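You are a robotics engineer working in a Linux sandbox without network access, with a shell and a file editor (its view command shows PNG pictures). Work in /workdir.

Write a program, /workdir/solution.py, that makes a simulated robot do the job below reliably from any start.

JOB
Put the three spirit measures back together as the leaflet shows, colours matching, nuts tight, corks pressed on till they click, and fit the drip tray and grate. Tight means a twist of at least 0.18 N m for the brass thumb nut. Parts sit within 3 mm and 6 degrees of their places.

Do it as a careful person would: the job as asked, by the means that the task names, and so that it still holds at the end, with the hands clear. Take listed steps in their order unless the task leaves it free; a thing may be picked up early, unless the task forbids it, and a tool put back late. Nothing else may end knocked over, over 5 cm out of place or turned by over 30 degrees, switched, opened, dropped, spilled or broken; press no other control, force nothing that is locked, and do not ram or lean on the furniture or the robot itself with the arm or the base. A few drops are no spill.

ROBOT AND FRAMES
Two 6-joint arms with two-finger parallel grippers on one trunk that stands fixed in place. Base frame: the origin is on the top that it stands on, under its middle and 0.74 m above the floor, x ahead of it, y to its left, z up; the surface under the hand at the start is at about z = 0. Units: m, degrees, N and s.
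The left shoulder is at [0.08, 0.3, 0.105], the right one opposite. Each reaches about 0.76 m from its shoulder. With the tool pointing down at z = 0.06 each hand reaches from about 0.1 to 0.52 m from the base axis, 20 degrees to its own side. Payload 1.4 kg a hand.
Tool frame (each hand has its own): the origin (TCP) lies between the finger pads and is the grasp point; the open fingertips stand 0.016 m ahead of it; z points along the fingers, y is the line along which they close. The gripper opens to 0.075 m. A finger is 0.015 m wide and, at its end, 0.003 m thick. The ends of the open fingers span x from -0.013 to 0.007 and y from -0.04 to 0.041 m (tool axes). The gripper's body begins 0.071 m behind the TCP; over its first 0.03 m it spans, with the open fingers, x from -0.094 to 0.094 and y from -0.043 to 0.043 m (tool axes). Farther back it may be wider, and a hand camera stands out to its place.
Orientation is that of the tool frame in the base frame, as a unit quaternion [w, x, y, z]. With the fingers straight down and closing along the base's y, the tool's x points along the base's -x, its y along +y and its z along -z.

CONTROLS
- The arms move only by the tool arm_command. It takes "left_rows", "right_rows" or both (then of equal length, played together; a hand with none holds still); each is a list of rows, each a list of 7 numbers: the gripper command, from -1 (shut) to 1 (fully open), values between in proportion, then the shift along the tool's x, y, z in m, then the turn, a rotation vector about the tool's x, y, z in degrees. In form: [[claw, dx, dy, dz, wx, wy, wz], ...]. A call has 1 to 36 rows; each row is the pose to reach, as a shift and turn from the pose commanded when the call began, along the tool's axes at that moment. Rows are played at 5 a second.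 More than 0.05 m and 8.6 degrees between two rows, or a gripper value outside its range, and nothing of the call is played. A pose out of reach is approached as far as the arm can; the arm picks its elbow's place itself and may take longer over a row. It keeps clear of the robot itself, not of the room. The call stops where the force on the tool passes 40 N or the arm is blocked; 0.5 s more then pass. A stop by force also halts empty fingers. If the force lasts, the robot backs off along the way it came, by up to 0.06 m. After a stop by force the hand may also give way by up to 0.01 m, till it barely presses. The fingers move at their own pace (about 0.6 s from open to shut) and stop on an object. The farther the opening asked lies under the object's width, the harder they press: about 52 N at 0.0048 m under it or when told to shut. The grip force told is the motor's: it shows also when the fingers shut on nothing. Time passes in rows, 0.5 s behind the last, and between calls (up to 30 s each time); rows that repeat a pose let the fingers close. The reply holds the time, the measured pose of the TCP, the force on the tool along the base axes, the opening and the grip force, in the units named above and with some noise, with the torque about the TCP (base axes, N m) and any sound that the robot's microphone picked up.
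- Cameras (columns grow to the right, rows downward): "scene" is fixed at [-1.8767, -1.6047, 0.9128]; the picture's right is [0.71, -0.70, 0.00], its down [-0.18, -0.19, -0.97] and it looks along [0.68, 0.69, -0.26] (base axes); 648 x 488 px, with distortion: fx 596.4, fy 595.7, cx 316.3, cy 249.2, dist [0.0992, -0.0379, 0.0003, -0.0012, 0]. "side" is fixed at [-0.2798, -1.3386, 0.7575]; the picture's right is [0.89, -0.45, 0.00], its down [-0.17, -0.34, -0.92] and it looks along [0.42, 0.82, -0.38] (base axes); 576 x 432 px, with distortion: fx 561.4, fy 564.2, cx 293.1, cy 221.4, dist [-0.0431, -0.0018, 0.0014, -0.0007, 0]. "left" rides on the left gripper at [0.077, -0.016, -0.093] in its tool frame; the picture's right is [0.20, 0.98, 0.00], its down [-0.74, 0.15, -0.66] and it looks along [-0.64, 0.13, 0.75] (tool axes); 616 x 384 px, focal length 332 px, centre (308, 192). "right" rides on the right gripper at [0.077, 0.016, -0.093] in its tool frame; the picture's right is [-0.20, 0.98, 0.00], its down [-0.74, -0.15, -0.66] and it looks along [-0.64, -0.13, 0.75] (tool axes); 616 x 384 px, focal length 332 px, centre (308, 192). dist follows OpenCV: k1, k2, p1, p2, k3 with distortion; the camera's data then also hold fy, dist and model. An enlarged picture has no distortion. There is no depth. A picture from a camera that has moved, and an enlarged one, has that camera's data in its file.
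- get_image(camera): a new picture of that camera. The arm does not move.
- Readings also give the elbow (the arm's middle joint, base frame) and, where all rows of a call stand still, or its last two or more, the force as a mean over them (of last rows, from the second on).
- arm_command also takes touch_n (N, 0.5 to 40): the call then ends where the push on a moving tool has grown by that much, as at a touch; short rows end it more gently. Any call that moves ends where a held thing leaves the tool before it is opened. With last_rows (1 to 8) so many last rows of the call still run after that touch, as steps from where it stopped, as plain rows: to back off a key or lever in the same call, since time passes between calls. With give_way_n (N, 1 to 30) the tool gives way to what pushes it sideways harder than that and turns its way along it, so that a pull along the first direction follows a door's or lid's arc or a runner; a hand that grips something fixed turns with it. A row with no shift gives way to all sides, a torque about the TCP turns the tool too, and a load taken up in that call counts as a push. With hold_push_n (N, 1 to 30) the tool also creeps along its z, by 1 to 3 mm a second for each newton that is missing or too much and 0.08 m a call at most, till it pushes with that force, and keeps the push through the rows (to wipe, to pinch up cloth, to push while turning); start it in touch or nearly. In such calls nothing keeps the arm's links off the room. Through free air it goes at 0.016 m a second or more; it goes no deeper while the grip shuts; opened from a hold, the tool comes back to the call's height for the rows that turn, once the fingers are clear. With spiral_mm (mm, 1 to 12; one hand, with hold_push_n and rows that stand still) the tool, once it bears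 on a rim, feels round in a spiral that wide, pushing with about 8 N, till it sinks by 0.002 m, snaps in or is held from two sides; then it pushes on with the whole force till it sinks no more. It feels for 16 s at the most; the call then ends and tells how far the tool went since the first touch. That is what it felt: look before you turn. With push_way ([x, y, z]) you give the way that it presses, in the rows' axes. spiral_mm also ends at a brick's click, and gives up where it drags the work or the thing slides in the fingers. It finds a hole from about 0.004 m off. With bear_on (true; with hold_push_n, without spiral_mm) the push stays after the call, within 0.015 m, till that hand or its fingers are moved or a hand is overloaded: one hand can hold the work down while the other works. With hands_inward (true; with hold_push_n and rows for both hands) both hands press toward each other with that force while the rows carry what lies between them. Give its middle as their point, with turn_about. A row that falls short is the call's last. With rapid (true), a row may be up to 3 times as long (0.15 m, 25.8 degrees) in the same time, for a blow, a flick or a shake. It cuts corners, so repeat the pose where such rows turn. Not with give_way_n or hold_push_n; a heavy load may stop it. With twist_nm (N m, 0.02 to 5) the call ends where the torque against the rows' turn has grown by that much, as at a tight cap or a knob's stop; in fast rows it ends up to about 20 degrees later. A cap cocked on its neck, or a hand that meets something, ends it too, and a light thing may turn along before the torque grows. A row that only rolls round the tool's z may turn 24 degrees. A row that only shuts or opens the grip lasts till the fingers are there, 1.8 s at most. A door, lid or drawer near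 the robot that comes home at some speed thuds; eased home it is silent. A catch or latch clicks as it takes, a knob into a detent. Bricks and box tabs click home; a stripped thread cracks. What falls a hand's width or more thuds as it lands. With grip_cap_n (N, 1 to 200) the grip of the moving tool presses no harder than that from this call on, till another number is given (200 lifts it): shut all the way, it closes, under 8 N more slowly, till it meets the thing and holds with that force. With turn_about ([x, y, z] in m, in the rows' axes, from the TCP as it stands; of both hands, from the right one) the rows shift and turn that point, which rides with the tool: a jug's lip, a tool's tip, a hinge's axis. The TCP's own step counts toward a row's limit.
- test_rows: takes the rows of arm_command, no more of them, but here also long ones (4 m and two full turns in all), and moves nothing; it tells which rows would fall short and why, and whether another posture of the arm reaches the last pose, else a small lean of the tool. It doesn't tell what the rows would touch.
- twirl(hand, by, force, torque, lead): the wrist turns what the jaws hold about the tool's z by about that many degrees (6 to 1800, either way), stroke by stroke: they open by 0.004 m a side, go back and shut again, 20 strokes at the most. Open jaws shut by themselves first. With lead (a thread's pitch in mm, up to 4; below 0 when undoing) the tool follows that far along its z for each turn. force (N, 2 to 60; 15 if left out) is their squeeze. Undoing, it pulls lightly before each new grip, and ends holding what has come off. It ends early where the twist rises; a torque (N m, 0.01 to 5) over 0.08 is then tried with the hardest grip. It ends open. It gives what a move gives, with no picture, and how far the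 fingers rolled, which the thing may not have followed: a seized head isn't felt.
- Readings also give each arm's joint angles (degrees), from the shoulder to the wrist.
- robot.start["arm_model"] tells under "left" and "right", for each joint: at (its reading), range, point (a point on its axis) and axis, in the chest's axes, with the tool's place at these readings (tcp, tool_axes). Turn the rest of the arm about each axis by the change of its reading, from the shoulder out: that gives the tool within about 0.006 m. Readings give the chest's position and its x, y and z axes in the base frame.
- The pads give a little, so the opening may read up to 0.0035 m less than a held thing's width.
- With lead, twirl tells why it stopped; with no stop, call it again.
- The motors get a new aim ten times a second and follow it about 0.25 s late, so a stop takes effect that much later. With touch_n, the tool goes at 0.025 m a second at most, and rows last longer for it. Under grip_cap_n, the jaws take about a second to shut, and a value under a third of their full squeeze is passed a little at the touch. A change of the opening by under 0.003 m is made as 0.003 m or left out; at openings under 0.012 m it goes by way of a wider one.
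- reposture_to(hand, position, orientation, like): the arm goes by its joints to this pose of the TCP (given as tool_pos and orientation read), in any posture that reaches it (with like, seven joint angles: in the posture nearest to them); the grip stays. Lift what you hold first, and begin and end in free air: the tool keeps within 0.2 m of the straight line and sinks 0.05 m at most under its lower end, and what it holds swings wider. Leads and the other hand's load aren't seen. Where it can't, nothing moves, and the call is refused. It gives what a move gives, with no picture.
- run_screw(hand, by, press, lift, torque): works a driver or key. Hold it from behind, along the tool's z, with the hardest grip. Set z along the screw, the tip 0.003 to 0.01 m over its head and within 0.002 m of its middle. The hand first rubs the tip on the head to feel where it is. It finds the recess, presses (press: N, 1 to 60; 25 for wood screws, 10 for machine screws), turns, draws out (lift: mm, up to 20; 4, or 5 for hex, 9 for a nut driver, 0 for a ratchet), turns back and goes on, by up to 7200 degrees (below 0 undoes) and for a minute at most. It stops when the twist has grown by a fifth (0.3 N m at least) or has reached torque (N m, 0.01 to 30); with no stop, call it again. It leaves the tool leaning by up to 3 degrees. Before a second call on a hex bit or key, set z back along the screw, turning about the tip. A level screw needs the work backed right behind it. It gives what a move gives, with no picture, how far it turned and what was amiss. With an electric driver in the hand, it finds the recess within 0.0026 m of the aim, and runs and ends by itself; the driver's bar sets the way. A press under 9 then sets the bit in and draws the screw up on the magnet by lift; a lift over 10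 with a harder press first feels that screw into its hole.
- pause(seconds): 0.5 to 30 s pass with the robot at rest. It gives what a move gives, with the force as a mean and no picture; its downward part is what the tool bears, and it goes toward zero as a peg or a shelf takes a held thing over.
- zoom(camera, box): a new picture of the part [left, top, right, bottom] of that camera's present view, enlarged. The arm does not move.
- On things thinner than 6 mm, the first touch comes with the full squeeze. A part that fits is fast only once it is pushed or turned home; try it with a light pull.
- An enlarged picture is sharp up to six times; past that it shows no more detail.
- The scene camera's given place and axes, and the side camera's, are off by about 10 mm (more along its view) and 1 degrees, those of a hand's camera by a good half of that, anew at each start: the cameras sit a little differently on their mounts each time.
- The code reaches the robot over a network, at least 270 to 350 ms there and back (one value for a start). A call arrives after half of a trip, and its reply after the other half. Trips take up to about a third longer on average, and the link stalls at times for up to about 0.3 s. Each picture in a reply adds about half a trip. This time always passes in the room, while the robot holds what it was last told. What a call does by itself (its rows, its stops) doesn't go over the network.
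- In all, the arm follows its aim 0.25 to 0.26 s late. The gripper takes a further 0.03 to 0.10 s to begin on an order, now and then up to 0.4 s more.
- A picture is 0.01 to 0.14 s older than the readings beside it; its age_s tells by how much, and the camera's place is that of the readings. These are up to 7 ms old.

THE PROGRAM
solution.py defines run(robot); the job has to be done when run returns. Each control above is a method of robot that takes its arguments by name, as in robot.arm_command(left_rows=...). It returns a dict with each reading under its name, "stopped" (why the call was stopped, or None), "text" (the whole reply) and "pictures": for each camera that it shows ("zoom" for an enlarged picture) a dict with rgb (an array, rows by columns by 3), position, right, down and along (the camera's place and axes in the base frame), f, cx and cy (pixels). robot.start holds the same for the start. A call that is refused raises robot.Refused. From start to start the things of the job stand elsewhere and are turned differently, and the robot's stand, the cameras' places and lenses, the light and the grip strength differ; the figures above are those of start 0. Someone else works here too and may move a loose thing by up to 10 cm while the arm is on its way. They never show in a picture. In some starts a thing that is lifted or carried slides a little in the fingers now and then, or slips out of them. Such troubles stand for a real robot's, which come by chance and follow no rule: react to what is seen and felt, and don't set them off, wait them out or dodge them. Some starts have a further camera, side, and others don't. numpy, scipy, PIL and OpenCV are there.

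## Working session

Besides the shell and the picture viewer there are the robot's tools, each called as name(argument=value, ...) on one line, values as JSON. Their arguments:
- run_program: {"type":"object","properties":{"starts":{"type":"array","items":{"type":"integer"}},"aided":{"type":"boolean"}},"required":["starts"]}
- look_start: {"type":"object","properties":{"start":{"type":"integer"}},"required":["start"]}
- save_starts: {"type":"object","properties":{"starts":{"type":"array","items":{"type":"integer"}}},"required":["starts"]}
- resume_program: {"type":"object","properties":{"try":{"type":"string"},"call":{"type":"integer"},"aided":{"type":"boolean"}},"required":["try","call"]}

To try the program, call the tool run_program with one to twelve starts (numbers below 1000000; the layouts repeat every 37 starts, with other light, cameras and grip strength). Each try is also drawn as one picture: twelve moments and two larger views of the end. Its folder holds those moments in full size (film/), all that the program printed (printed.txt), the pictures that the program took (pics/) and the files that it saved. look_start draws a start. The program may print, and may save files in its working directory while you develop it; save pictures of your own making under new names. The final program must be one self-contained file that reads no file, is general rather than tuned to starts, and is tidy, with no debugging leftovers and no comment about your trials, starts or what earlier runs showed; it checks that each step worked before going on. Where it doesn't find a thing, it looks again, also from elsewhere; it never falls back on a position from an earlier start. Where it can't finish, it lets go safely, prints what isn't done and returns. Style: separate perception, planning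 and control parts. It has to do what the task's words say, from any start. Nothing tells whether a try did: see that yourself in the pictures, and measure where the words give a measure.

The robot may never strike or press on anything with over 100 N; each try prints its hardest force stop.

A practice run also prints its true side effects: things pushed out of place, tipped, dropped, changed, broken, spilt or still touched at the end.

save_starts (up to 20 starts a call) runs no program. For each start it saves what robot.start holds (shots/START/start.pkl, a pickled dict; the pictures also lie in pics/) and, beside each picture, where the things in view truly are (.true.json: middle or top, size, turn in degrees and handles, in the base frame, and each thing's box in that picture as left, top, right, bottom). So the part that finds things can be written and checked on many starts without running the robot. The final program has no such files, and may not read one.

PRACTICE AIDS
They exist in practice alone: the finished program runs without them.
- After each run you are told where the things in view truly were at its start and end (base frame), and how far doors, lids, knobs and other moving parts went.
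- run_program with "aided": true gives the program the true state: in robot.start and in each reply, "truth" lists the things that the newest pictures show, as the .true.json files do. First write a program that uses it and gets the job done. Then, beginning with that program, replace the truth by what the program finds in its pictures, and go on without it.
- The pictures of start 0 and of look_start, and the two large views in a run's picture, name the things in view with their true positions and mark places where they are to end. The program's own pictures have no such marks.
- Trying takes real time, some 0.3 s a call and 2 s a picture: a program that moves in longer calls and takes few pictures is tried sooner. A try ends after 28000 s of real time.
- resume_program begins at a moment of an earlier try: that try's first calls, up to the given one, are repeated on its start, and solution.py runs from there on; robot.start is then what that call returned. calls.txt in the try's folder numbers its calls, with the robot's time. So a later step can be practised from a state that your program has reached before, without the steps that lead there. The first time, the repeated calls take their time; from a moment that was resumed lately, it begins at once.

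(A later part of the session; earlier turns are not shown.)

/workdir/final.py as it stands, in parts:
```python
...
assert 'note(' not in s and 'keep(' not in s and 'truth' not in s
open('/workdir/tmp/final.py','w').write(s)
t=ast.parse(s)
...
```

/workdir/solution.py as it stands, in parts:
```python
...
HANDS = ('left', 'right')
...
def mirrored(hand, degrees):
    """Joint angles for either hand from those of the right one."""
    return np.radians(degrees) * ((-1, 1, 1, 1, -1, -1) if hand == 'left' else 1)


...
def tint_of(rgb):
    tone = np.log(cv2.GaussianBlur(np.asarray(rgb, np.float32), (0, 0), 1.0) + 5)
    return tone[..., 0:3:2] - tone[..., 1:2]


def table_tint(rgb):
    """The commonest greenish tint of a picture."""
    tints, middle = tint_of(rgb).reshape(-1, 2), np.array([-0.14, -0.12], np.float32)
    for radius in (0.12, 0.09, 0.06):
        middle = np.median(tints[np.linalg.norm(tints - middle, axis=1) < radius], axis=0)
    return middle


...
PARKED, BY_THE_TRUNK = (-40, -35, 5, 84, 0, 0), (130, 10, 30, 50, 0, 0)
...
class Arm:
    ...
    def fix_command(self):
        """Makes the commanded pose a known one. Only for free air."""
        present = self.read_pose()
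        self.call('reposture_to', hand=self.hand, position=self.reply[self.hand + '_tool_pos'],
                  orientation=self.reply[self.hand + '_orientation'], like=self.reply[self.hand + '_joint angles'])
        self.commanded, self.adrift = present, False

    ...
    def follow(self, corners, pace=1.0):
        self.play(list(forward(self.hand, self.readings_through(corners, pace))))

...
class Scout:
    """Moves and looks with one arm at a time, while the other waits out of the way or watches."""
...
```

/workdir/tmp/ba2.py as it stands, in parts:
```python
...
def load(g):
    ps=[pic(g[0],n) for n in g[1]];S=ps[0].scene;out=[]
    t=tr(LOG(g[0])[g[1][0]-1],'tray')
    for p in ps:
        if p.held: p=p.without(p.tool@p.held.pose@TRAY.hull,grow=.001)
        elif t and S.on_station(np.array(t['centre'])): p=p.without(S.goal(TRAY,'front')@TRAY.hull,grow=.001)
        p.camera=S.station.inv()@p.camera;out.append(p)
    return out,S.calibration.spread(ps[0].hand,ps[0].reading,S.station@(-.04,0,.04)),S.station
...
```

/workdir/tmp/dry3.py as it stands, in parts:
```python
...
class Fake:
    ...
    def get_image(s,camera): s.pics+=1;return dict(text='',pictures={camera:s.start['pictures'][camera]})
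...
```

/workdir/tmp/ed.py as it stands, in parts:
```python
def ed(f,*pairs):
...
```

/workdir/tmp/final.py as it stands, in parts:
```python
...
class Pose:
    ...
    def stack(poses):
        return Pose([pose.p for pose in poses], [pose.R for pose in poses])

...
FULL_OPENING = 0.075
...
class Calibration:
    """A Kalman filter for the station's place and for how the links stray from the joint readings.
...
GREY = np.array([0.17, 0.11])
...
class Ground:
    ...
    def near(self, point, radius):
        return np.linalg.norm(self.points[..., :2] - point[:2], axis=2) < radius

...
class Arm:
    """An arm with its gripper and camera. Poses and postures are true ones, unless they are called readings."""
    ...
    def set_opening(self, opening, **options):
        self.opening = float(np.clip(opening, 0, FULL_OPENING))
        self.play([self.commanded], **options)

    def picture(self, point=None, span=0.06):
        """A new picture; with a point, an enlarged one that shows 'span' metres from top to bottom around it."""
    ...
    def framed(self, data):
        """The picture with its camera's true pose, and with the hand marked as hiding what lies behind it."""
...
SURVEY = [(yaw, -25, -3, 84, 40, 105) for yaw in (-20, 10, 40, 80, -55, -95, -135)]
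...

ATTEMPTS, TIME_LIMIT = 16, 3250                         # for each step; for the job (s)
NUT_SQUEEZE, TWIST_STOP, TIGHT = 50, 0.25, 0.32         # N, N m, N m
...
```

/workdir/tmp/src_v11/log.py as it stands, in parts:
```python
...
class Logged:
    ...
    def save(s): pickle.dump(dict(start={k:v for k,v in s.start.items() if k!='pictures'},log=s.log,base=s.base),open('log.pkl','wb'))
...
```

View /workdir/tmp/m201.png

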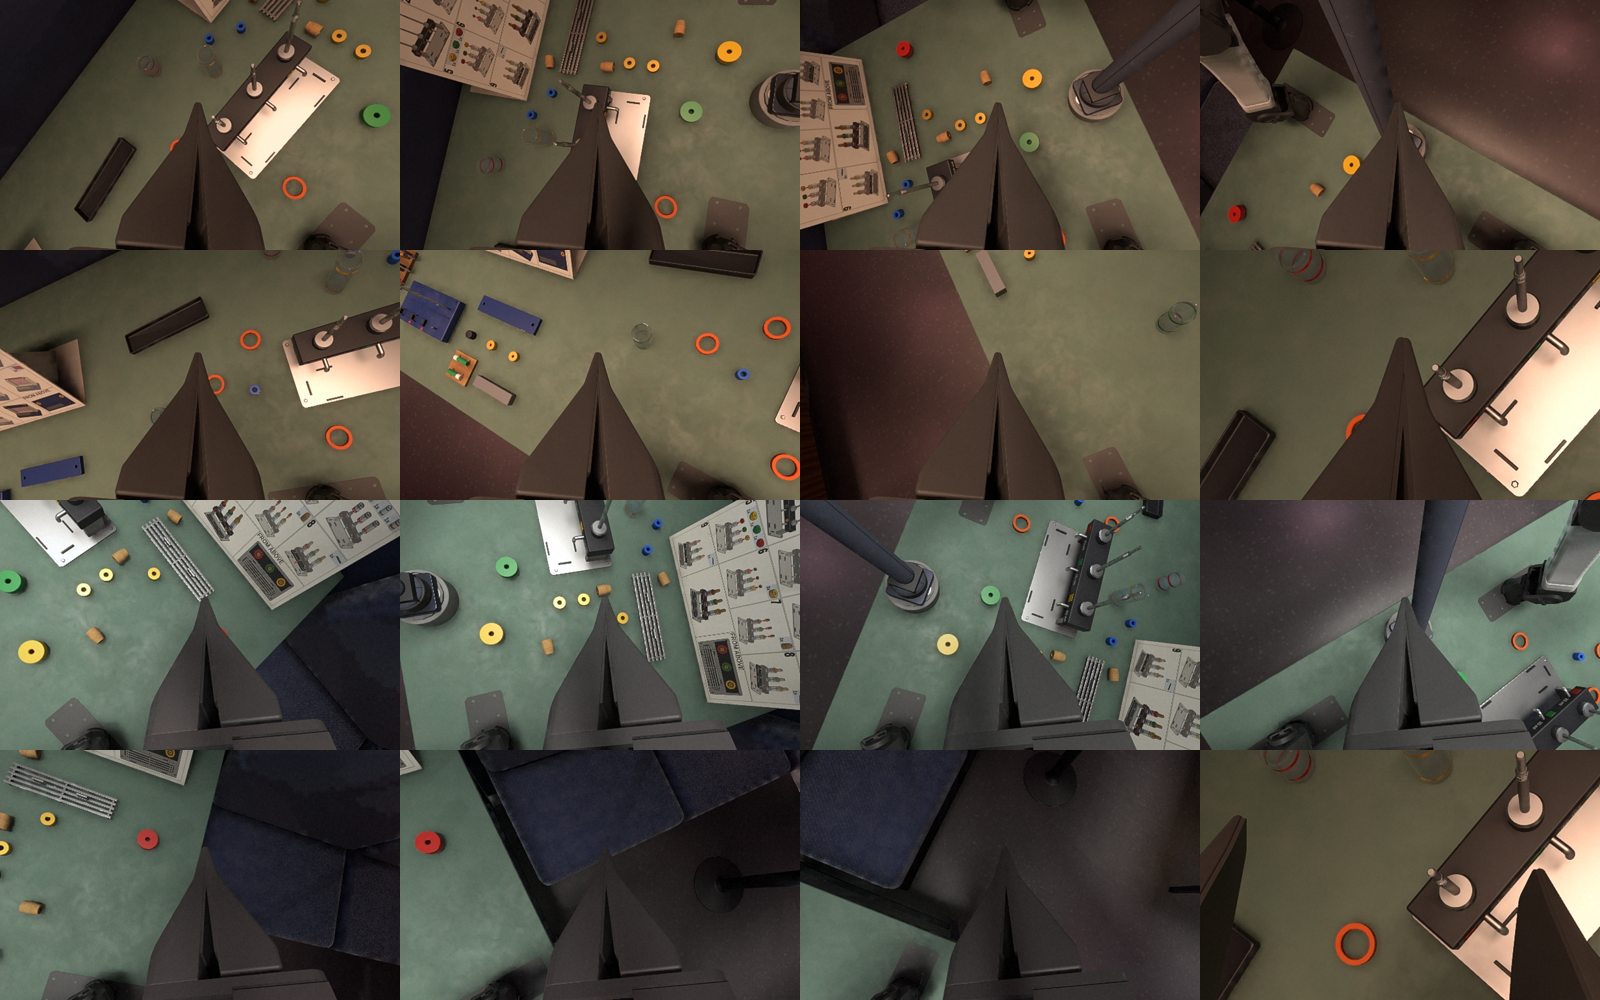

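```bash
cd /workdir; sed -n 268,296p src/find.py; grep -n "class Ground" -A3 src/find.py; grep -n "class Picture" -A45 src/track.py | head -70; grep -n "def picture" -A22 src/arm.py; cat tmp/t99.py | head -30; cat tmp/sv.py | head -30; cat runs/040_start201/pics/015_left.json | head -c 900; grep -n "def colours\|def balanced\|green" src/*.py | grep -v "^src/e[0-9]\|^src/dev" | head
```

```text
class Ground:
    """The table from above, put together from pictures: where it was seen bare, and where only covered."""

    def __init__(self, frame, low, high, step):
        self.frame, self.low, self.step = frame, np.array(low), step
        x, y = np.meshgrid(np.arange(low[0], high[0], step), np.arange(low[1], high[1], step), indexing='ij')
        self.points = frame @ np.stack([x, y, 0 * x], axis=-1)
        self.bare, self.grey = np.zeros((2,) + x.shape, bool)

    def take_in(self, pictures):
        for picture in pictures:
            pixels = picture.project(self.points)
            shown, tint = picture.shows(pixels), picture.sample(picture.tint, pixels)
            self.bare |= shown & (np.linalg.norm(tint, axis=2) < 0.085)
            self.grey |= shown & (np.linalg.norm(tint - GREY, axis=2) < 0.14)
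        self.grey &= ~self.bare

    def cells(self, points):
        index = np.round(((self.frame.inv() @ points)[..., :2] - self.low) / self.step).astype(int)
        return tuple(np.moveaxis(np.clip(index, 0, np.subtract(self.bare.shape, 1)), -1, 0))

    def near(self, point, radius):
        return np.linalg.norm(self.points[..., :2] - point[:2], axis=2) < radius

    def slabs(self, half_size, count, border=0.006):
        """The likeliest poses of a rectangle that is grey inside its border and has bare table round it, the best first."""
        margin = int((np.hypot(*half_size) + 0.03) / self.step)
270:class Ground:
271-    """The table from above, put together from pictures: where it was seen bare, and where only covered."""
272-
273-    def __init__(self, frame, low, high, step):
105:class Picture:
106-    """One picture with its lens; 'camera' is the camera's pose in whichever frame the caller works in."""
107-
108-    def __init__(self, data, camera):
109-        self.rgb = np.asarray(data['rgb'])[:, :, :3]
110-        self.f, self.centre = data['f'], np.array([data['cx'], data['cy']]) - 0.5
111-        self.size = np.array(self.rgb.shape[1::-1])
112-        self.camera, self.maps = camera, {}
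113-        self.blocked = np.zeros(self.rgb.shape[:2], np.uint8)
114-        self.tone = np.log(cv2.GaussianBlur(self.rgb.astype(np.float32), (0, 0), 0.7) + 20)
115-
116-    def project(self, points):
117-        local = self.camera.inv() @ points
118-        depth = np.maximum(local[..., 2:], 1e-3)
119-        return self.centre + self.f * local[..., :2] / depth
120-
121-    def ray(self, pixels):
122-        xy = (np.asarray(pixels, float) - self.centre) / self.f
123-        return np.concatenate([xy, np.ones(xy.shape[:-1] + (1,))], axis=-1) @ self.camera.R.T
124-
125-    def on_level(self, pixels, z):
126-        ray = self.ray(pixels)
127-        return self.camera.p + ray * ((z - self.camera.p[2]) / ray[..., 2:])
128-
129-    def shows(self, pixels, border=3):
130-        """Which of the pixels lie in the picture and clear of the hand."""
131-        inside = ((pixels >= border) & (pixels <= self.size - 1 - border)).all(-1)
132-        u, v = np.clip(pixels, 0, self.size - 1).round().astype(int).T
133-        return inside & (self.blocked[v, u].T == 0)
134-
135-    def block(self, points, grow=0.0):
136-        """Marks the outline of a convex body, given by its corners, as hidden."""
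137-        local = self.camera.inv() @ points
138-        local = local[local[:, 2] > 0.005]
139-        if len(local) > 2:
140-            pixels = np.clip(self.centre + self.f * local[:, :2] / local[:, 2:], -2e4, 2e4)
141-            hull = cv2.convexHull(pixels.round().astype(np.int32))
142-            cv2.fillConvexPoly(self.blocked, hull, 1)
143-            cv2.polylines(self.blocked, [hull], True, 1, 3 + round(2 * grow * self.f / local[:, 2].mean()))
144-
145-    def block_balls(self, centres, radii, within):
146-        """Marks those of the balls as hidden that are nearer than 'within'."""
147-        for centre, radius in zip(self.camera.inv() @ centres, radii):
148-            if 0.02 < centre[2] and np.linalg.norm(centre) < within:
149-                pixel = self.centre + self.f * centre[:2] / centre[2]
150-                cv2.circle(self.blocked, pixel.round().astype(int).tolist(), int(self.f * (radius + 0.001) / centre[2]), 1, -1)
306:    def picture(self, point=None, span=0.06):
307-        """A new picture; with a point, an enlarged one that shows 'span' metres from top to bottom around it."""
308-        if point is None:
309-            data = self.robot.get_image(camera=self.hand)['pictures'][self.hand]
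310-        else:
311-            lens = self.lens
312-            size = np.array(lens['rgb'].shape[1::-1])
313-            local = self.calibration.camera(self.hand, self.reading).inv() @ point
314-            half = size / 2 * np.clip(span * lens['f'] / local[2] / size[1], 1 / 6, 1)
315-            middle = np.clip((lens['cx'], lens['cy']) + lens['f'] * local[:2] / local[2], half, size - half)
316-            box = np.r_[middle - half, middle + half].round().astype(int).tolist()
317-            data = self.robot.zoom(camera=self.hand, box=box)['pictures']['zoom']
318-        return self.framed(data)
319-
320-    def framed(self, data):
321-        """The picture with its camera's true pose, and with the hand marked as hiding what lies behind it."""
322-        picture = Picture(data, self.calibration.mounts[self.hand])
323-        picture.hand, picture.reading, picture.tint = self.hand, self.reading, tint_of(picture.rgb) - self.table_tint
324-        for hull in FINGER_HULLS:
325-            for side in (1, -1):
326-                picture.block((hull + (0, self.gap / 2, 0)) * (1, side, 1), 0.0005)
327-        picture.block(PALM_HULL)
328-        picture.camera = self.calibration.camera(self.hand, self.reading)
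from rp import *
import time
W=state('039_start99',306);S=W.scene;S.wrong_top=np.zeros(3)
part=min([p for p in S.loose if p.kind is FLOAT],key=lambda p:np.linalg.norm(p.middle-(.026,.182,0)));part.pose=Pose((.026,.182,0))
print([(p.kind.name,p.middle.round(3)) for p in S.loose if np.linalg.norm(p.middle-part.middle)<.16])
ob=obstacles_in(S,'right',part);m=cramped_move('right',FLOAT,part.pose,ob,[]);tool=part.pose@m.grasp
t=backed(tool,STAND_OFF);q=inverse('right',t.p,t.R);b=hand_balls('right',.037);ob=obstacles_in(S,'right')
print(m.cost,np.degrees(q).round(),ob.gaps('right',q[None],b),ob.gaps('right',inverse('right',tool.p,tool.R)[None],b))
for mg in (.012,.005):
    t0=time.time();p=plan_path('right',mirrored('right',PARKED),q,ob,b,mg);print(mg,p and len(p),time.time()-t0,flush=True)
import sys;sys.path.insert(0,'/workdir');sys.path.insert(0,'/workdir/tmp')
from devlib import *
globals().update(libs(os.environ.get('LIBS','head geom coll track things calib find scene plan arm work')))
from truth import truth
RUNS=[f'runs/011_start{s}' for s in (0,38,39,40,41,42,44,46)]
def survey(run):
    L=load2(run);cal=Calibration();P=[]
    class R: start=dict(L[0]['last'],pictures={h:loadpic(run+f'/pics/000_{h}.png') for h in HANDS})
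    arms={h:Arm(R,h,cal) for h in HANDS}
    for e in L:
        if e.get('pics'):
            h=e['args']['camera'];a=arms[h];a.reply=e['last']
            if e['tag']=='mount': cal.mounts[h]=fit_mount(h,[Picture(picdata(e),nominal_mount(h))])
            elif e['tag']=='survey': P.append(a.framed(picdata(e)))
    return cal,P
def layout(run): return int(run.split('start')[1])%37
if __name__=='__main__':
    I=[]
    gx,gy=np.meshgrid(np.arange(.8,-.3,-.0025),np.arange(.9,-.9,-.0025),indexing='ij');G=np.stack([gx,gy,0*gx],-1)
    for run in RUNS[:6]:
        cal,P=survey(run);out=np.zeros(gx.shape+(3,),np.uint8);best=np.full(gx.shape,9.)
        for p in P:
            px=p.project(G);ok=p.shows(px);d=np.linalg.norm(G-p.camera.p,axis=-1);ok&=d<best
            out[ok]=p.sample(p.rgb,px)[ok];best[ok]=d[ok]
        I.append(gam(out))
    mont(I,'tmp/m.png',3,.9)
{"position": [0.271, 0.2347, 0.4858], "right": [-0.7338, -0.6335, -0.2456], "down": [-0.6259, 0.7708, -0.1181], "along": [0.2641, 0.0671, -0.9622], "f": 331.5, "cx": 308.0, "cy": 192.0, "age_s": 0.035}src/find.py:4:# A tint is log(red / green) and log(blue / green); pictures carry it as the difference from the table's.
src/find.py:8:        'green': (-165, -125), 'blue': (105, 155)}
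src/find.py:9:BAND_TINTS = {'red': unit([1.1, 0.0]), 'green': unit([-0.56, -0.42]), 'yellow': unit([0.37, -0.97])}
src/find.py:23:    """The commonest greenish tint of a picture."""
src/find.py:37:    return (hue > low) & (hue <= high) & (np.hypot(red, blue) > (0.33 if colour == 'green' else 0.2))
src/things.py:4:# Station frame: the origin is on the table under the green rod, x points to the back, y to the red rod.
src/things.py:6:COLOURS = ('red', 'green', 'yellow')
src/things.py:7:ROD_Y = {'red': 0.085, 'green': 0.0, 'yellow': -0.085}
src/things.py:8:ROD_TOP = {'red': 0.1893, 'green': 0.2033, 'yellow': 0.2233}
```

```bash
cd /workdir; sed -n 1,40p src/find.py; grep -n "table_tint\|GREY" src/{arm,find,scene,look,work,track,calib}.py; sed -n 72,100p src/arm.py; python3 - <<'E'
import numpy as np,glob,solution as S
from PIL import Image
for d in sorted(glob.glob('runs/040_*'))+sorted(glob.glob('runs/03[3589]_*')):
    o=d
    for h in ('left','right'):
        try: rgb=np.array(Image.open(f'{d}/pics/000_{h}.png'))[:,:,:3]
        except Exception: continue
        o+=' %s %s'%(h,np.round(S.table_tint_of(rgb) if hasattr(S,'table_tint_of') else 0,2))
    print(o)
E
```

```text
# ---------------------------------------------------------------- perception: finding things on the table
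# A tint is log(red / green) and log(blue / green); pictures carry it as the difference from the table's.

GREY = np.array([0.17, 0.11])
HUES = {'red': (-19, 15), 'orange': (-49, -19), 'tan': (-67, -49), 'yellow': (-105, -67),
        'green': (-165, -125), 'blue': (105, 155)}
BAND_TINTS = {'red': unit([1.1, 0.0]), 'green': unit([-0.56, -0.42]), 'yellow': unit([0.37, -0.97])}
OPAQUE = [RING, FLOAT, NUT, CORK, *HEADS.values()]
RESTING = np.array([0.01, 0.01, 0.004, 0.015, 0.015, 0.25])      # how far a part may lie from where it was spotted
ASTRAY = np.array([0.012, 0.012, 0.01, 0.035, 0.035, 0.25])      # and seem to lie, as a far-reaching arm sags
LONG_RESTING = np.array([0.008, 0.012, 0.004, 0.012, 0.03, 0.04])   # the same for a long part, along its own axes
LONG_LEFT = np.array([0.005, 0.008, 0.004, 0.02, 0.1, 0.025])       # and from the place where it was left


def tint_of(rgb):
    tone = np.log(cv2.GaussianBlur(np.asarray(rgb, np.float32), (0, 0), 1.0) + 5)
    return tone[..., 0:3:2] - tone[..., 1:2]


def table_tint(rgb):
    """The commonest greenish tint of a picture."""
    tints, middle = tint_of(rgb).reshape(-1, 2), np.array([-0.14, -0.12], np.float32)
    for radius in (0.12, 0.09, 0.06):
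        middle = np.median(tints[np.linalg.norm(tints - middle, axis=1) < radius], axis=0)
    return middle


def bare_mask(picture):
    return (np.linalg.norm(picture.tint, axis=2) < 0.085) & (picture.blocked == 0)


def has_colour(tints, colour):
    red, blue = np.moveaxis(tints - GREY, -1, 0)
    hue, (low, high) = np.degrees(np.arctan2(blue, red)), HUES[colour]
    return (hue > low) & (hue <= high) & (np.hypot(red, blue) > (0.33 if colour == 'green' else 0.2))


def disc(radius):
src/arm.py:79:        self.table_tint = table_tint(self.lens['rgb'])
src/arm.py:323:        picture.hand, picture.reading, picture.tint = self.hand, self.reading, tint_of(picture.rgb) - self.table_tint
src/find.py:6:GREY = np.array([0.17, 0.11])
src/find.py:22:def table_tint(rgb):
src/find.py:35:    red, blue = np.moveaxis(tints - GREY, -1, 0)
src/find.py:284:            self.grey |= shown & (np.linalg.norm(tint - GREY, axis=2) < 0.14)
src/scene.py:80:        plate = (covered.blocked > picture.blocked) & (np.linalg.norm(picture.tint - GREY, axis=2) < 0.2)
        self.opening = FULL_OPENING
        self.held = self.taken = None       # the held part in the tool frame: as last seen, and as it was gripped
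        self.reply, self.heard = robot.start, ''
        self.commanded = self.read_pose()
        self.refused = None                 # the posture at which a move has fallen far short
        self.adrift = False                 # whether a move has ended early, so that the command is only roughly known
        self.lens = robot.start['pictures'][hand]
        self.table_tint = table_tint(self.lens['rgb'])

    def read_pose(self):
        w, x, y, z = self.reply[self.hand + '_orientation']
        return Pose(self.reply[self.hand + '_tool_pos'], Rotation.from_quat([x, y, z, w]).as_matrix())

    @property
    def reading(self):
        """The joint readings, refined by the tool's place, which is read more finely."""
        yaw, shoulder, _, elbow, pitch, swing, roll = np.radians(self.reply[self.hand + '_joint angles'])
        side = side_of(self.hand)
        q = np.array([side * yaw, shoulder, elbow - np.pi / 2, pitch, side * (np.pi / 2 - swing), side * roll])
        return q + np.linalg.pinv(jacobian(self.hand, q)[:3], 0.05) @ (self.read_pose().p - forward(self.hand, q).p)

    @property
    def posture(self):
        return self.reading + self.calibration.stray(self.hand, self.reading)

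    @property
    def pose(self):
        return forward(self.hand, self.posture)

runs/040_start200 left 0 right 0
runs/040_start201 left 0 right 0
runs/040_start202 left 0 right 0
runs/040_start203 left 0 right 0
runs/040_start204 left 0 right 0
runs/040_start32 left 0 right 0
runs/040_start33 left 0 right 0
runs/040_start34 left 0 right 0
runs/040_start35 left 0 right 0
runs/040_start36 left 0 right 0
runs/033_start45 left 0 right 0
runs/033_start47 left 0 right 0
runs/033_start48 left 0 right 0
runs/033_start49 left 0 right 0
runs/033_start50 left 0 right 0
runs/033_start51 left 0 right 0
runs/033_start52 left 0 right 0
runs/033_start53 left 0 right 0
runs/033_start54 left 0 right 0
runs/033_start55 left 0 right 0
runs/035_start20 left 0 right 0
runs/035_start21 left 0 right 0
runs/035_start22 left 0 right 0
runs/035_start23 left 0 right 0
runs/035_start24 left 0 right 0
runs/035_start25 left 0 right 0
runs/035_start26 left 0 right 0
runs/035_start27 left 0 right 0
runs/035_start28 left 0 right 0
runs/035_start29 left 0 right 0
runs/035_start30 left 0 right 0
runs/035_start31 left 0 right 0
runs/038_start40 left 0 right 0
runs/038_start62 left 0 right 0
runs/038_start63 left 0 right 0
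runs/038_start66 left 0 right 0
runs/039_start100 left 0 right 0
runs/039_start103 left 0 right 0
runs/039_start37 left 0 right 0
runs/039_start38 left 0 right 0
runs/039_start39 left 0 right 0
runs/039_start41 left 0 right 0
runs/039_start42 left 0 right 0
runs/039_start44 left 0 right 0
runs/039_start61 left 0 right 0
runs/039_start67 left 0 right 0
runs/039_start77 left 0 right 0
runs/039_start99 left 0 right 0
```

View /workdir/runs/040_start201/pics/000_left.png

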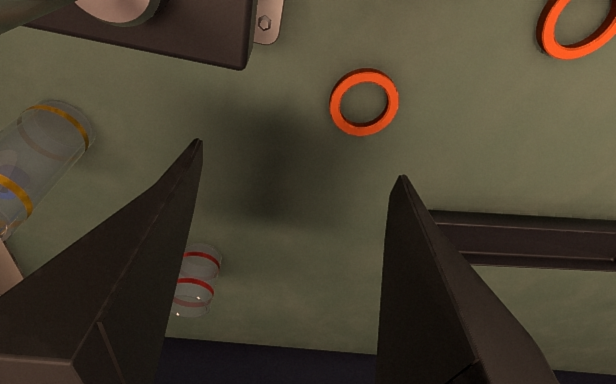

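```bash
cd /workdir; cat > tmp/tt.py <<'E'
import numpy as np,glob,sys,warnings,cv2
warnings.simplefilter('ignore')
sys.path.insert(0,'/workdir')
import solution as S
from PIL import Image
from scipy import ndimage
def mode(rgb):
    t=S.tint_of(rgb).reshape(-1,2)
    H,a,b=np.histogram2d(*t.T,bins=60,range=[(-.6,.6)]*2);H=ndimage.gaussian_filter(H,1.5)
    A,B=np.meshgrid(a[:-1]+.01,b[:-1]+.01,indexing='ij')
    out=[]
    for _ in range(3):
        i=H.argmax();out.append((round(A.flat[i],2),round(B.flat[i],2),round(float((np.linalg.norm(t-(A.flat[i],B.flat[i]),axis=1)<.06).mean()),2)));H[np.hypot(A-A.flat[i],B-B.flat[i])<.12]=0
    return ' '.join('(%.2f %.2f|%.2f)'%o for o in out)
seen=set();R=[]
for d in sorted(glob.glob('runs/0[34]*_*'))[::-1]+sorted(glob.glob('shots/*')):
    s=d.split('start')[-1].split('/')[-1]
    if s in seen: continue
    for h in ('left','right'):
        f=glob.glob(f'{d}/pics/000_{h}.png') or glob.glob(f'{d}/pics/*{h}.png')
        if not f: continue
        seen.add(s)
        rgb=np.array(Image.open(f[0]))[:,:,:3];t=S.table_tint(rgb)
        sh=(np.linalg.norm(S.tint_of(rgb)-t,axis=2)<.06).mean()
        R.append((s,h,t,sh,f[0]))
        if s=='201' or not sh>.25: print(s,h,np.round(t,2),round(sh,2),mode(rgb))
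T=np.array([r[2] for r in R]);print(len(R),np.nanmean(T,0),np.nanstd(T,0),np.nanmin(T,0),np.nanmax(T,0))
import pickle;pickle.dump(R,open('tmp/tints.pkl','wb'))
E
python3 tmp/tt.py
```

```text
201 left [nan nan] 0.0 (0.05 -0.27|0.60) (0.21 -0.21|0.18) (0.15 0.13|0.03)
201 right [-0.16 -0.13] 0.38 (-0.17 -0.13|0.38) (0.01 -0.03|0.33) (0.01 0.17|0.15)
20 right [-0.14 -0.14] 0.12 (0.05 -0.07|0.72) (-0.15 -0.15|0.11) (0.17 -0.07|0.03)
138 [-0.14881368 -0.1224439 ] [0.0333436  0.03436999] [-0.23450518 -0.21760893] [-0.05566216 -0.0413456 ]
```

View /workdir/runs/040_start201/pics/000_right.png

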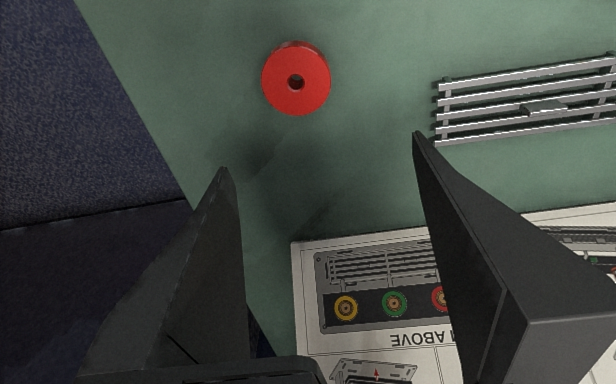

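```bash
cd /workdir/tmp; python3 - <<'E'
from ed import ed
ed('find','def table_tint(rgb):…    for radius in','''def table_tint(picture):
    """The commonest tint of a picture that is greenish beside the grey of the hand, whatever the camera's cast."""
    tints = tint_of(picture.rgb)
    middle = np.median(tints[picture.blocked > 0], axis=0) - GREY
''',"        middle = np.median(tints[np.linalg.norm(tints - middle, axis=1) < radius], axis=0)\n",
"        near = np.linalg.norm(tints - middle, axis=2) < radius\n        middle = np.median(tints[near], axis=0) if near.any() else middle\n")
ed('arm',"        self.table_tint = table_tint(self.lens['rgb'])\n","        self.table_tint = np.zeros(2)\n        self.table_tint = table_tint(self.framed(self.lens))\n")
ed('look',"        arm, fits = self.arm, []\n        for posture in SURVEY[:3]:","        arm, fits = self.arm, []\n        if arm.opening < FULL_OPENING:\n            arm.set_opening(FULL_OPENING)\n        for posture in SURVEY[:3]:")
E
cd ..; python3 final.py 200 | head -2; sed -n 320,340p src/arm.py; sed -n 62,72p src/arm.py; cat > tmp/tt2.py <<'E'
import numpy as np,pickle,json,sys
sys.path.insert(0,'/workdir/tmp')
import final as F
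from PIL import Image
st=pickle.load(open('shots/0/start.pkl','rb'))
D=[]
for s,h,t,sh,f in pickle.load(open('tmp/tints.pkl','rb')):
    d=json.load(open(f[:-4]+'.json'));d['rgb']=np.array(Image.open(f))
    class R: start=dict(st,pictures={h:d})
    a=F.Arm(R,h,F.Calibration());p=a.framed(d);seed=np.median(F.tint_of(p.rgb)[p.blocked>0],axis=0)-F.GREY
    D.append((*(a.table_tint-t),*(seed-t)))
    if not np.abs(a.table_tint-t).max()<.005: print(s,h,t.round(3),a.table_tint.round(3),seed.round(3),a.table_tint.dtype)
D=np.array(D);print(len(D),np.nanmax(np.abs(D),0),np.nanmean(D,0),np.nanstd(D,0))
E
python3 tmp/tt2.py
```

```text
undefined set()
3065 [(120, 83), (125, 47), (130, 20), (135, 4)]

    def framed(self, data):
        """The picture with its camera's true pose, and with the hand marked as hiding what lies behind it."""
        picture = Picture(data, self.calibration.mounts[self.hand])
        picture.hand, picture.reading, picture.tint = self.hand, self.reading, tint_of(picture.rgb) - self.table_tint
        for hull in FINGER_HULLS:
            for side in (1, -1):
                picture.block((hull + (0, self.gap / 2, 0)) * (1, side, 1), 0.0005)
        picture.block(PALM_HULL)
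        picture.camera = self.calibration.camera(self.hand, self.reading)
        return picture
        count = int(max(np.linalg.norm(step[:3]) / ROW_SHIFT, np.linalg.norm(step[3:]) / ROW_TURN) / 1.08) + 1
        rows += [before.toward(pose, (i + 1) / count) for i in range(count)]
    return rows


class Arm:
    """An arm with its gripper and camera. Poses and postures are true ones, unless they are called readings."""

    def __init__(self, robot, hand, calibration):
        self.robot, self.hand, self.calibration = robot, hand, calibration
        self.opening = FULL_OPENING
201 left [nan nan] [ 0.053 -0.276] [ 0.031 -0.327] float32
138 [1.31130219e-05 5.24520874e-06 1.00258274e-01 6.86644173e-02] [-1.20601515e-06 -5.40357437e-07 -3.34630694e-02 -3.46693519e-02] [2.13423420e-06 1.03514723e-06 3.18329842e-02 1.74117746e-02]
```

```bash
cd /workdir; cat > tmp/wrap.py <<'E'
import ast,io,tokenize
src=open('tmp/final.py').read().replace('ATTEMPTS, TIME_LIMIT = 16, 3250 ','ATTEMPTS, TIME_LIMIT = 16, 7200 ');assert '16, 7200' in src
ref=ast.dump(ast.parse(src));W=120
for _ in range(3):
    L=src.split('\n');stack=[];C={}
    toks=list(tokenize.generate_tokens(io.StringIO(src).readline))
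    for a,t in zip(toks,toks[1:]):
        if a.type==tokenize.OP and a.string in '([{': stack.append(a.end)
        if a.type==tokenize.OP and a.string in ')]}': stack.pop()
        n=t.start[0]
        if stack and a.end[0]==n and len(L[n-1])>W and t.type not in(tokenize.NL,tokenize.COMMENT) and t.start[1]>a.end[1]:
            rank=0 if t.string=='for' else 1 if a.string==',' or t.string in('if','and','or') else 3 if t.string in('+','-') else None
            ind=stack[-1][1]
            if rank is not None and t.start[1]<=W+1 and ind+len(L[n-1])-t.start[1]<=W and t.start[1]-ind>12:
                C.setdefault(n,[]).append((len(stack),rank,-t.start[1],ind))
    for n,c in C.items():
        _,_,col,ind=min(c);l=L[n-1];L[n-1]=l[:-col].rstrip()+'\n'+' '*ind+l[-col:]
    src='\n'.join(L)
assert ast.dump(ast.parse(src))==ref
open('tmp/release.py','w').write(src)
print([ (i+1,len(l)) for i,l in enumerate(src.split('\n')) if len(l)>125])
E
python3 tmp/wrap.py; sed 's/TIME_LIMIT = 16, 7200/TIME_LIMIT = 16, 330/' tmp/release.py > solution.py; python3 -c "import solution;print(solution.TIME_LIMIT)"
```

```text
[(410, 131), (656, 127), (1857, 127), (2628, 128), (2845, 127)]
330
```

resume_program(try="040_start201", call=0)

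```text
refused: call: 1 to 152 in that try
```

```bash
cd /workdir; cat >> solution.py <<'E'


_run, _rise = run, Scout.rise


def run(robot):
    robot.start['pictures'] = {hand: robot.get_image(camera=hand)['pictures'][hand] for hand in HANDS}

    def rise(arm):
        print(arm.hand, arm.table_tint)
        if arm.hand == 'right':
            return _rise(arm)
        arm.fix_command()
        arm.follow([mirrored(arm.hand, PARKED)])
    Scout.rise = staticmethod(rise)
    _run(robot)
E
python3 -c "import solution"
```

```text
(no output)
```

resume_program(try="040_start201", call=1)

```text
start 201: the program ran to its end; ended at 347 s after 216 calls; force stops 0; side effects: none; picture: runs/041_start201/film.png
truly, at the start (base frame, m): orange seal ring middle [0.408, 0.345, 0.004], turned -38.0 degrees; red-banded sight tube middle [0.595, 0.242, 0.028], turned 97.0 degrees; red measure head middle [0.392, -0.309, 0.01], turned 123.0 degrees; orange seal ring middle [0.333, 0.447, 0.004], turned 56.0 degrees; blue float middle [0.522, 0.102, 0.009], turned 73.0 degrees; green-banded sight tube middle [0.292, 0.571, 0.035], turned 176.0 degrees; green measure head middle [0.154, 0.042, 0.01], turned -47.0 degrees; orange seal ring middle [0.173, 0.241, 0.004], turned 117.0 degrees; blue float middle [0.299, 0.366, 0.009], turned -143.0 degrees; yellow-banded sight tube middle [0.467, 0.151, 0.045], turned 2.0 degrees; yellow measure head middle [0.101, -0.088, 0.01], turned 137.0 degrees; black drip tray middle [0.505, 0.531, 0.009], turned 97.0 degrees; steel drip grate middle [0.443, -0.119, 0.013], turned -93.0 degrees; brass thumb nut middle [0.299, -0.052, 0.006], turned 135.0 degrees; bottle cork middle [0.502, -0.038, 0.012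], turned 100.0 degrees; brass thumb nut middle [0.378, -0.111, 0.006], turned -99.0 degrees
truly, at the end (base frame, m): orange seal ring middle [0.345, 0.15, 0.082], turned 51.0 degrees; blue float middle [0.478, 0.039, 0.009], turned -27.0 degrees; red-banded sight tube middle [0.595, 0.242, 0.028], turned 97.0 degrees; red measure head middle [0.392, -0.309, 0.01], turned 123.0 degrees; orange seal ring middle [0.345, 0.065, 0.082], turned -46.0 degrees; blue float middle [0.522, 0.102, 0.009], turned 73.0 degrees; green-banded sight tube middle [0.292, 0.571, 0.035], turned 176.0 degrees; green measure head middle [0.154, 0.042, 0.01], turned -47.0 degrees; orange seal ring middle [0.345, 0.235, 0.082], turned -44.0 degrees; yellow-banded sight tube middle [0.467, 0.151, 0.045], turned 2.0 degrees; yellow measure head middle [0.101, -0.088, 0.01], turned 137.0 degrees; black drip tray middle [0.505, 0.531, 0.009], turned 97.0 degrees; steel drip grate middle [0.443, -0.119, 0.013], turned -93.0 degrees; brass thumb nut middle [0.299, -0.052, 0.006], turned 135.0 degrees; bottle cork middle [0.502, -0.038, 0.012], turned 100.0 degrees; brass thumb nut middle [0.378, -0.111, 0.006], turned -99.0 degrees
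left [ 0.04020166 -0.27886868]
right [-0.1677351  -0.12666893]
Stopped, because the job has taken too long. Not done: ring (yellow), float (red), float (green), float (yellow), red tube (red), green tube (green), yellow tube (yellow), red head (red), green head (green), yellow head (yellow), nut (red), nut (green), nut (yellow), cork (red), cork (green), cork (yellow), tray (front), grate (front).
```

```bash
cd /workdir; cp tmp/release.py solution.py; python3 - <<'E'
import ast,difflib,solution,glob,numpy as np
from PIL import Image,ImageDraw
a,b=(ast.unparse(ast.parse(open(f).read())).split('\n') for f in('tmp/tested_040.py','solution.py'))
print('\n'.join(l for l in difflib.unified_diff(a,b,lineterm='',n=0) if not l.startswith('@@')))
M=Image.new('RGB',(3*616,3*384))
for i,s in enumerate((32,33,34,35,36,200,202,203,204)):
    f=[f for f in sorted(glob.glob(f'runs/040_start{s}/pics/*.png'),key=lambda f:int(f.split('/')[-1].split('_')[0])) if 'zoom' not in f][-2]
    im=Image.fromarray((255*(np.array(Image.open(f).convert('RGB'))/255)**.7).astype('uint8'));ImageDraw.Draw(im).text((5,5),str(s),fill='yellow');M.paste(im,(i%3*616,i//3*384))
M.save('tmp/ends.png')
E
grep -n -i "note(\|keep(\|truth\|open(\|pickle\|trial\|start [0-9]\|run [0-9]\|todo\|debug" solution.py; tail -12 solution.py; grep -n "^# ---" solution.py; grep -n "TIME_LIMIT =" solution.py
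```

```text
--- 
+++ 
-def table_tint(rgb):
-    """The commonest greenish tint of a picture."""
-    tints, middle = (tint_of(rgb).reshape(-1, 2), np.array([-0.14, -0.12], np.float32))
+def table_tint(picture):
+    """The commonest tint of a picture that is greenish beside the grey of the hand, whatever the camera's cast."""
+    tints = tint_of(picture.rgb)
+    middle = np.median(tints[picture.blocked > 0], axis=0) - GREY
-        middle = np.median(tints[np.linalg.norm(tints - middle, axis=1) < radius], axis=0)
+        near = np.linalg.norm(tints - middle, axis=2) < radius
+        middle = np.median(tints[near], axis=0) if near.any() else middle
-        self.table_tint = table_tint(self.lens['rgb'])
+        self.table_tint = np.zeros(2)
+        self.table_tint = table_tint(self.framed(self.lens))
+        if arm.opening < FULL_OPENING:
+            arm.set_opening(FULL_OPENING)
-ATTEMPTS, TIME_LIMIT = (16, 3250)
+ATTEMPTS, TIME_LIMIT = (16, 7200)
                print(f'While clearing the hands: {trouble}.')


def run(robot):
    fitter = Fitter(robot)
    try:
        fitter.work()
        print('All parts are fitted, the nuts are tight and the corks have clicked.')
    except Trouble as trouble:
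        left = ', '.join(f'{kind.name} ({place})' for kind, place in STEPS[len(fitter.done):])
        print(f'Stopped, because {trouble}. Not done: {left}.')
    fitter.finish()
15:# ---------------------------------------------------------------- geometry
105:# ---------------------------------------------------------------- kinematics
185:# ---------------------------------------------------------------- perception: fitting shapes to pictures
493:# ---------------------------------------------------------------- the things of the job
722:# ---------------------------------------------------------------- perception: where the hands truly are
832:# ---------------------------------------------------------------- perception: finding things on the table
1236:# ---------------------------------------------------------------- perception: what is where
1388:# ---------------------------------------------------------------- planning: room and paths
1579:# ---------------------------------------------------------------- planning: grasps, strokes and views
1973:# ---------------------------------------------------------------- control: one arm
2305:# ---------------------------------------------------------------- control: moving and looking
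2607:# ---------------------------------------------------------------- control: the job
2609:ATTEMPTS, TIME_LIMIT = 16, 7200                         # for each step; for the job (s)
```

View /workdir/tmp/ends.png

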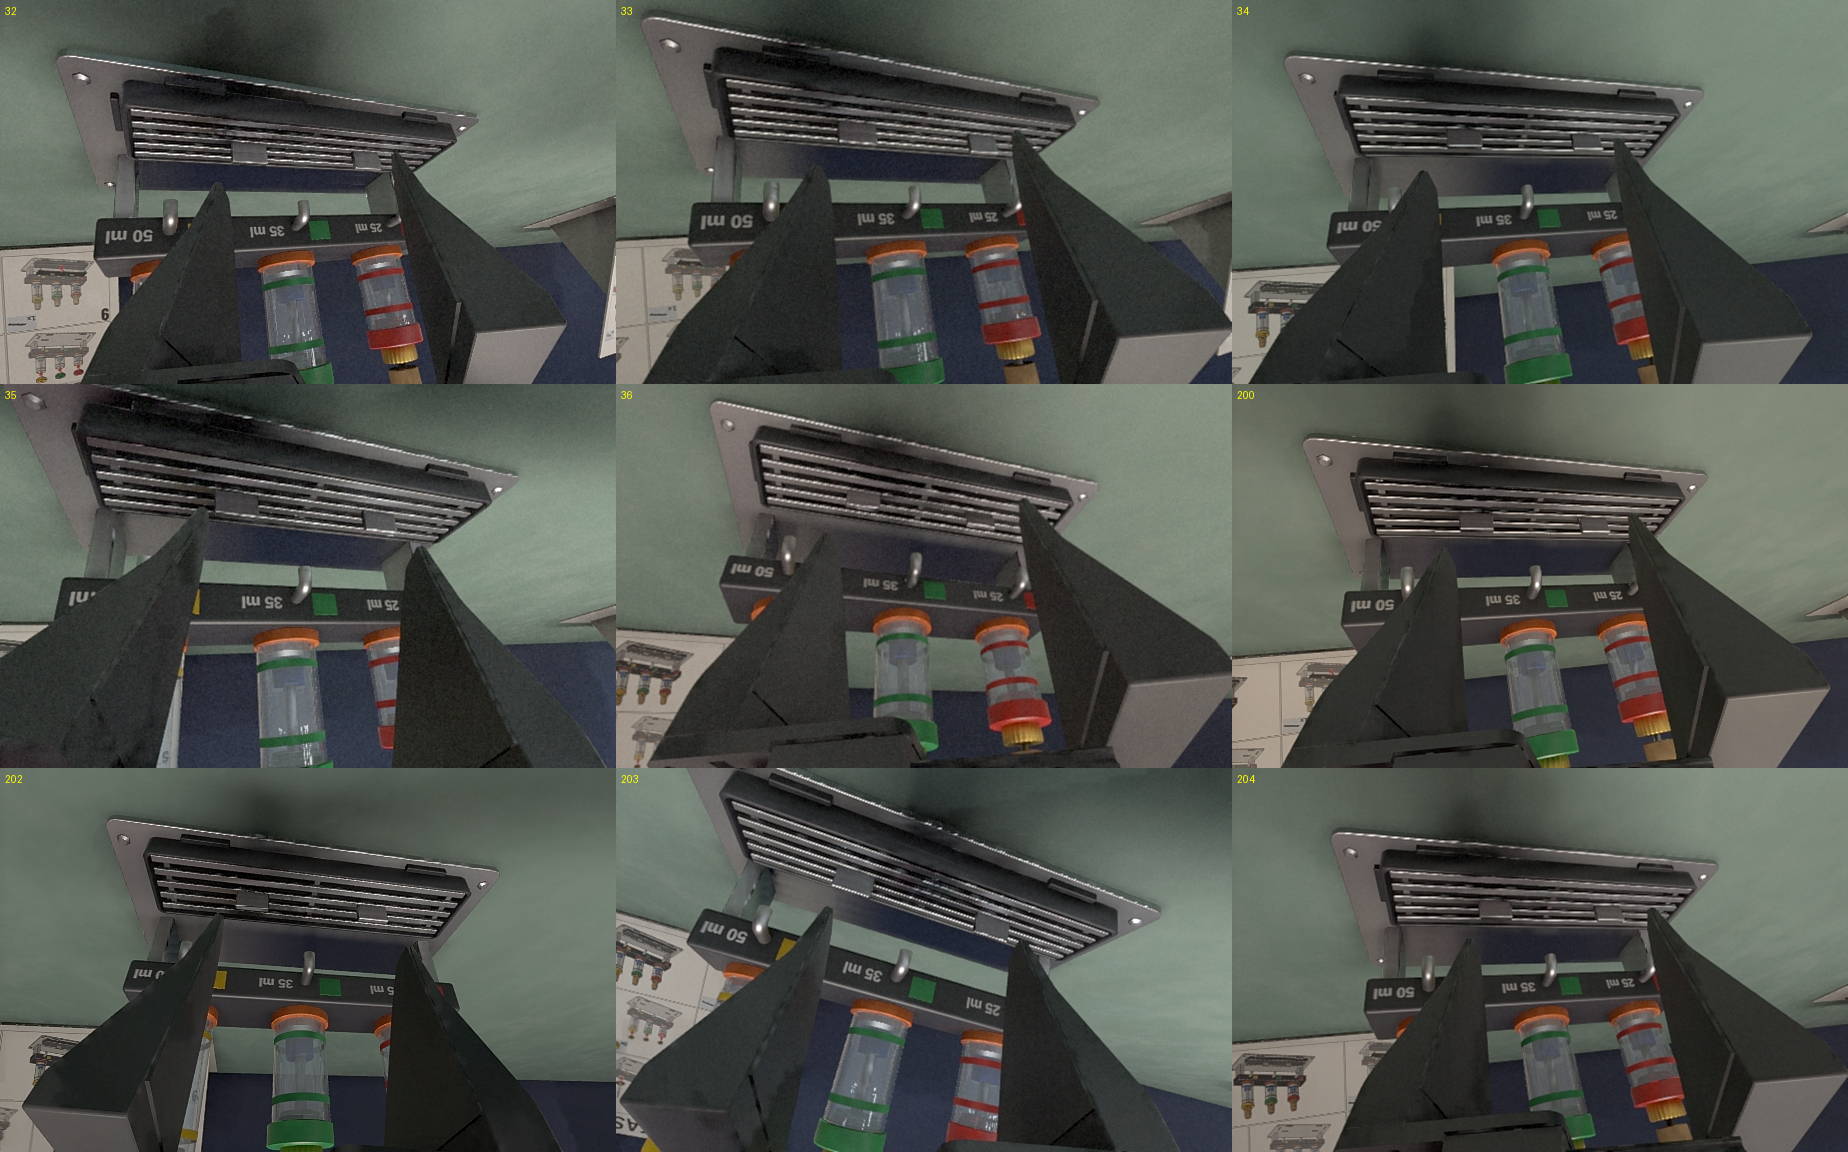

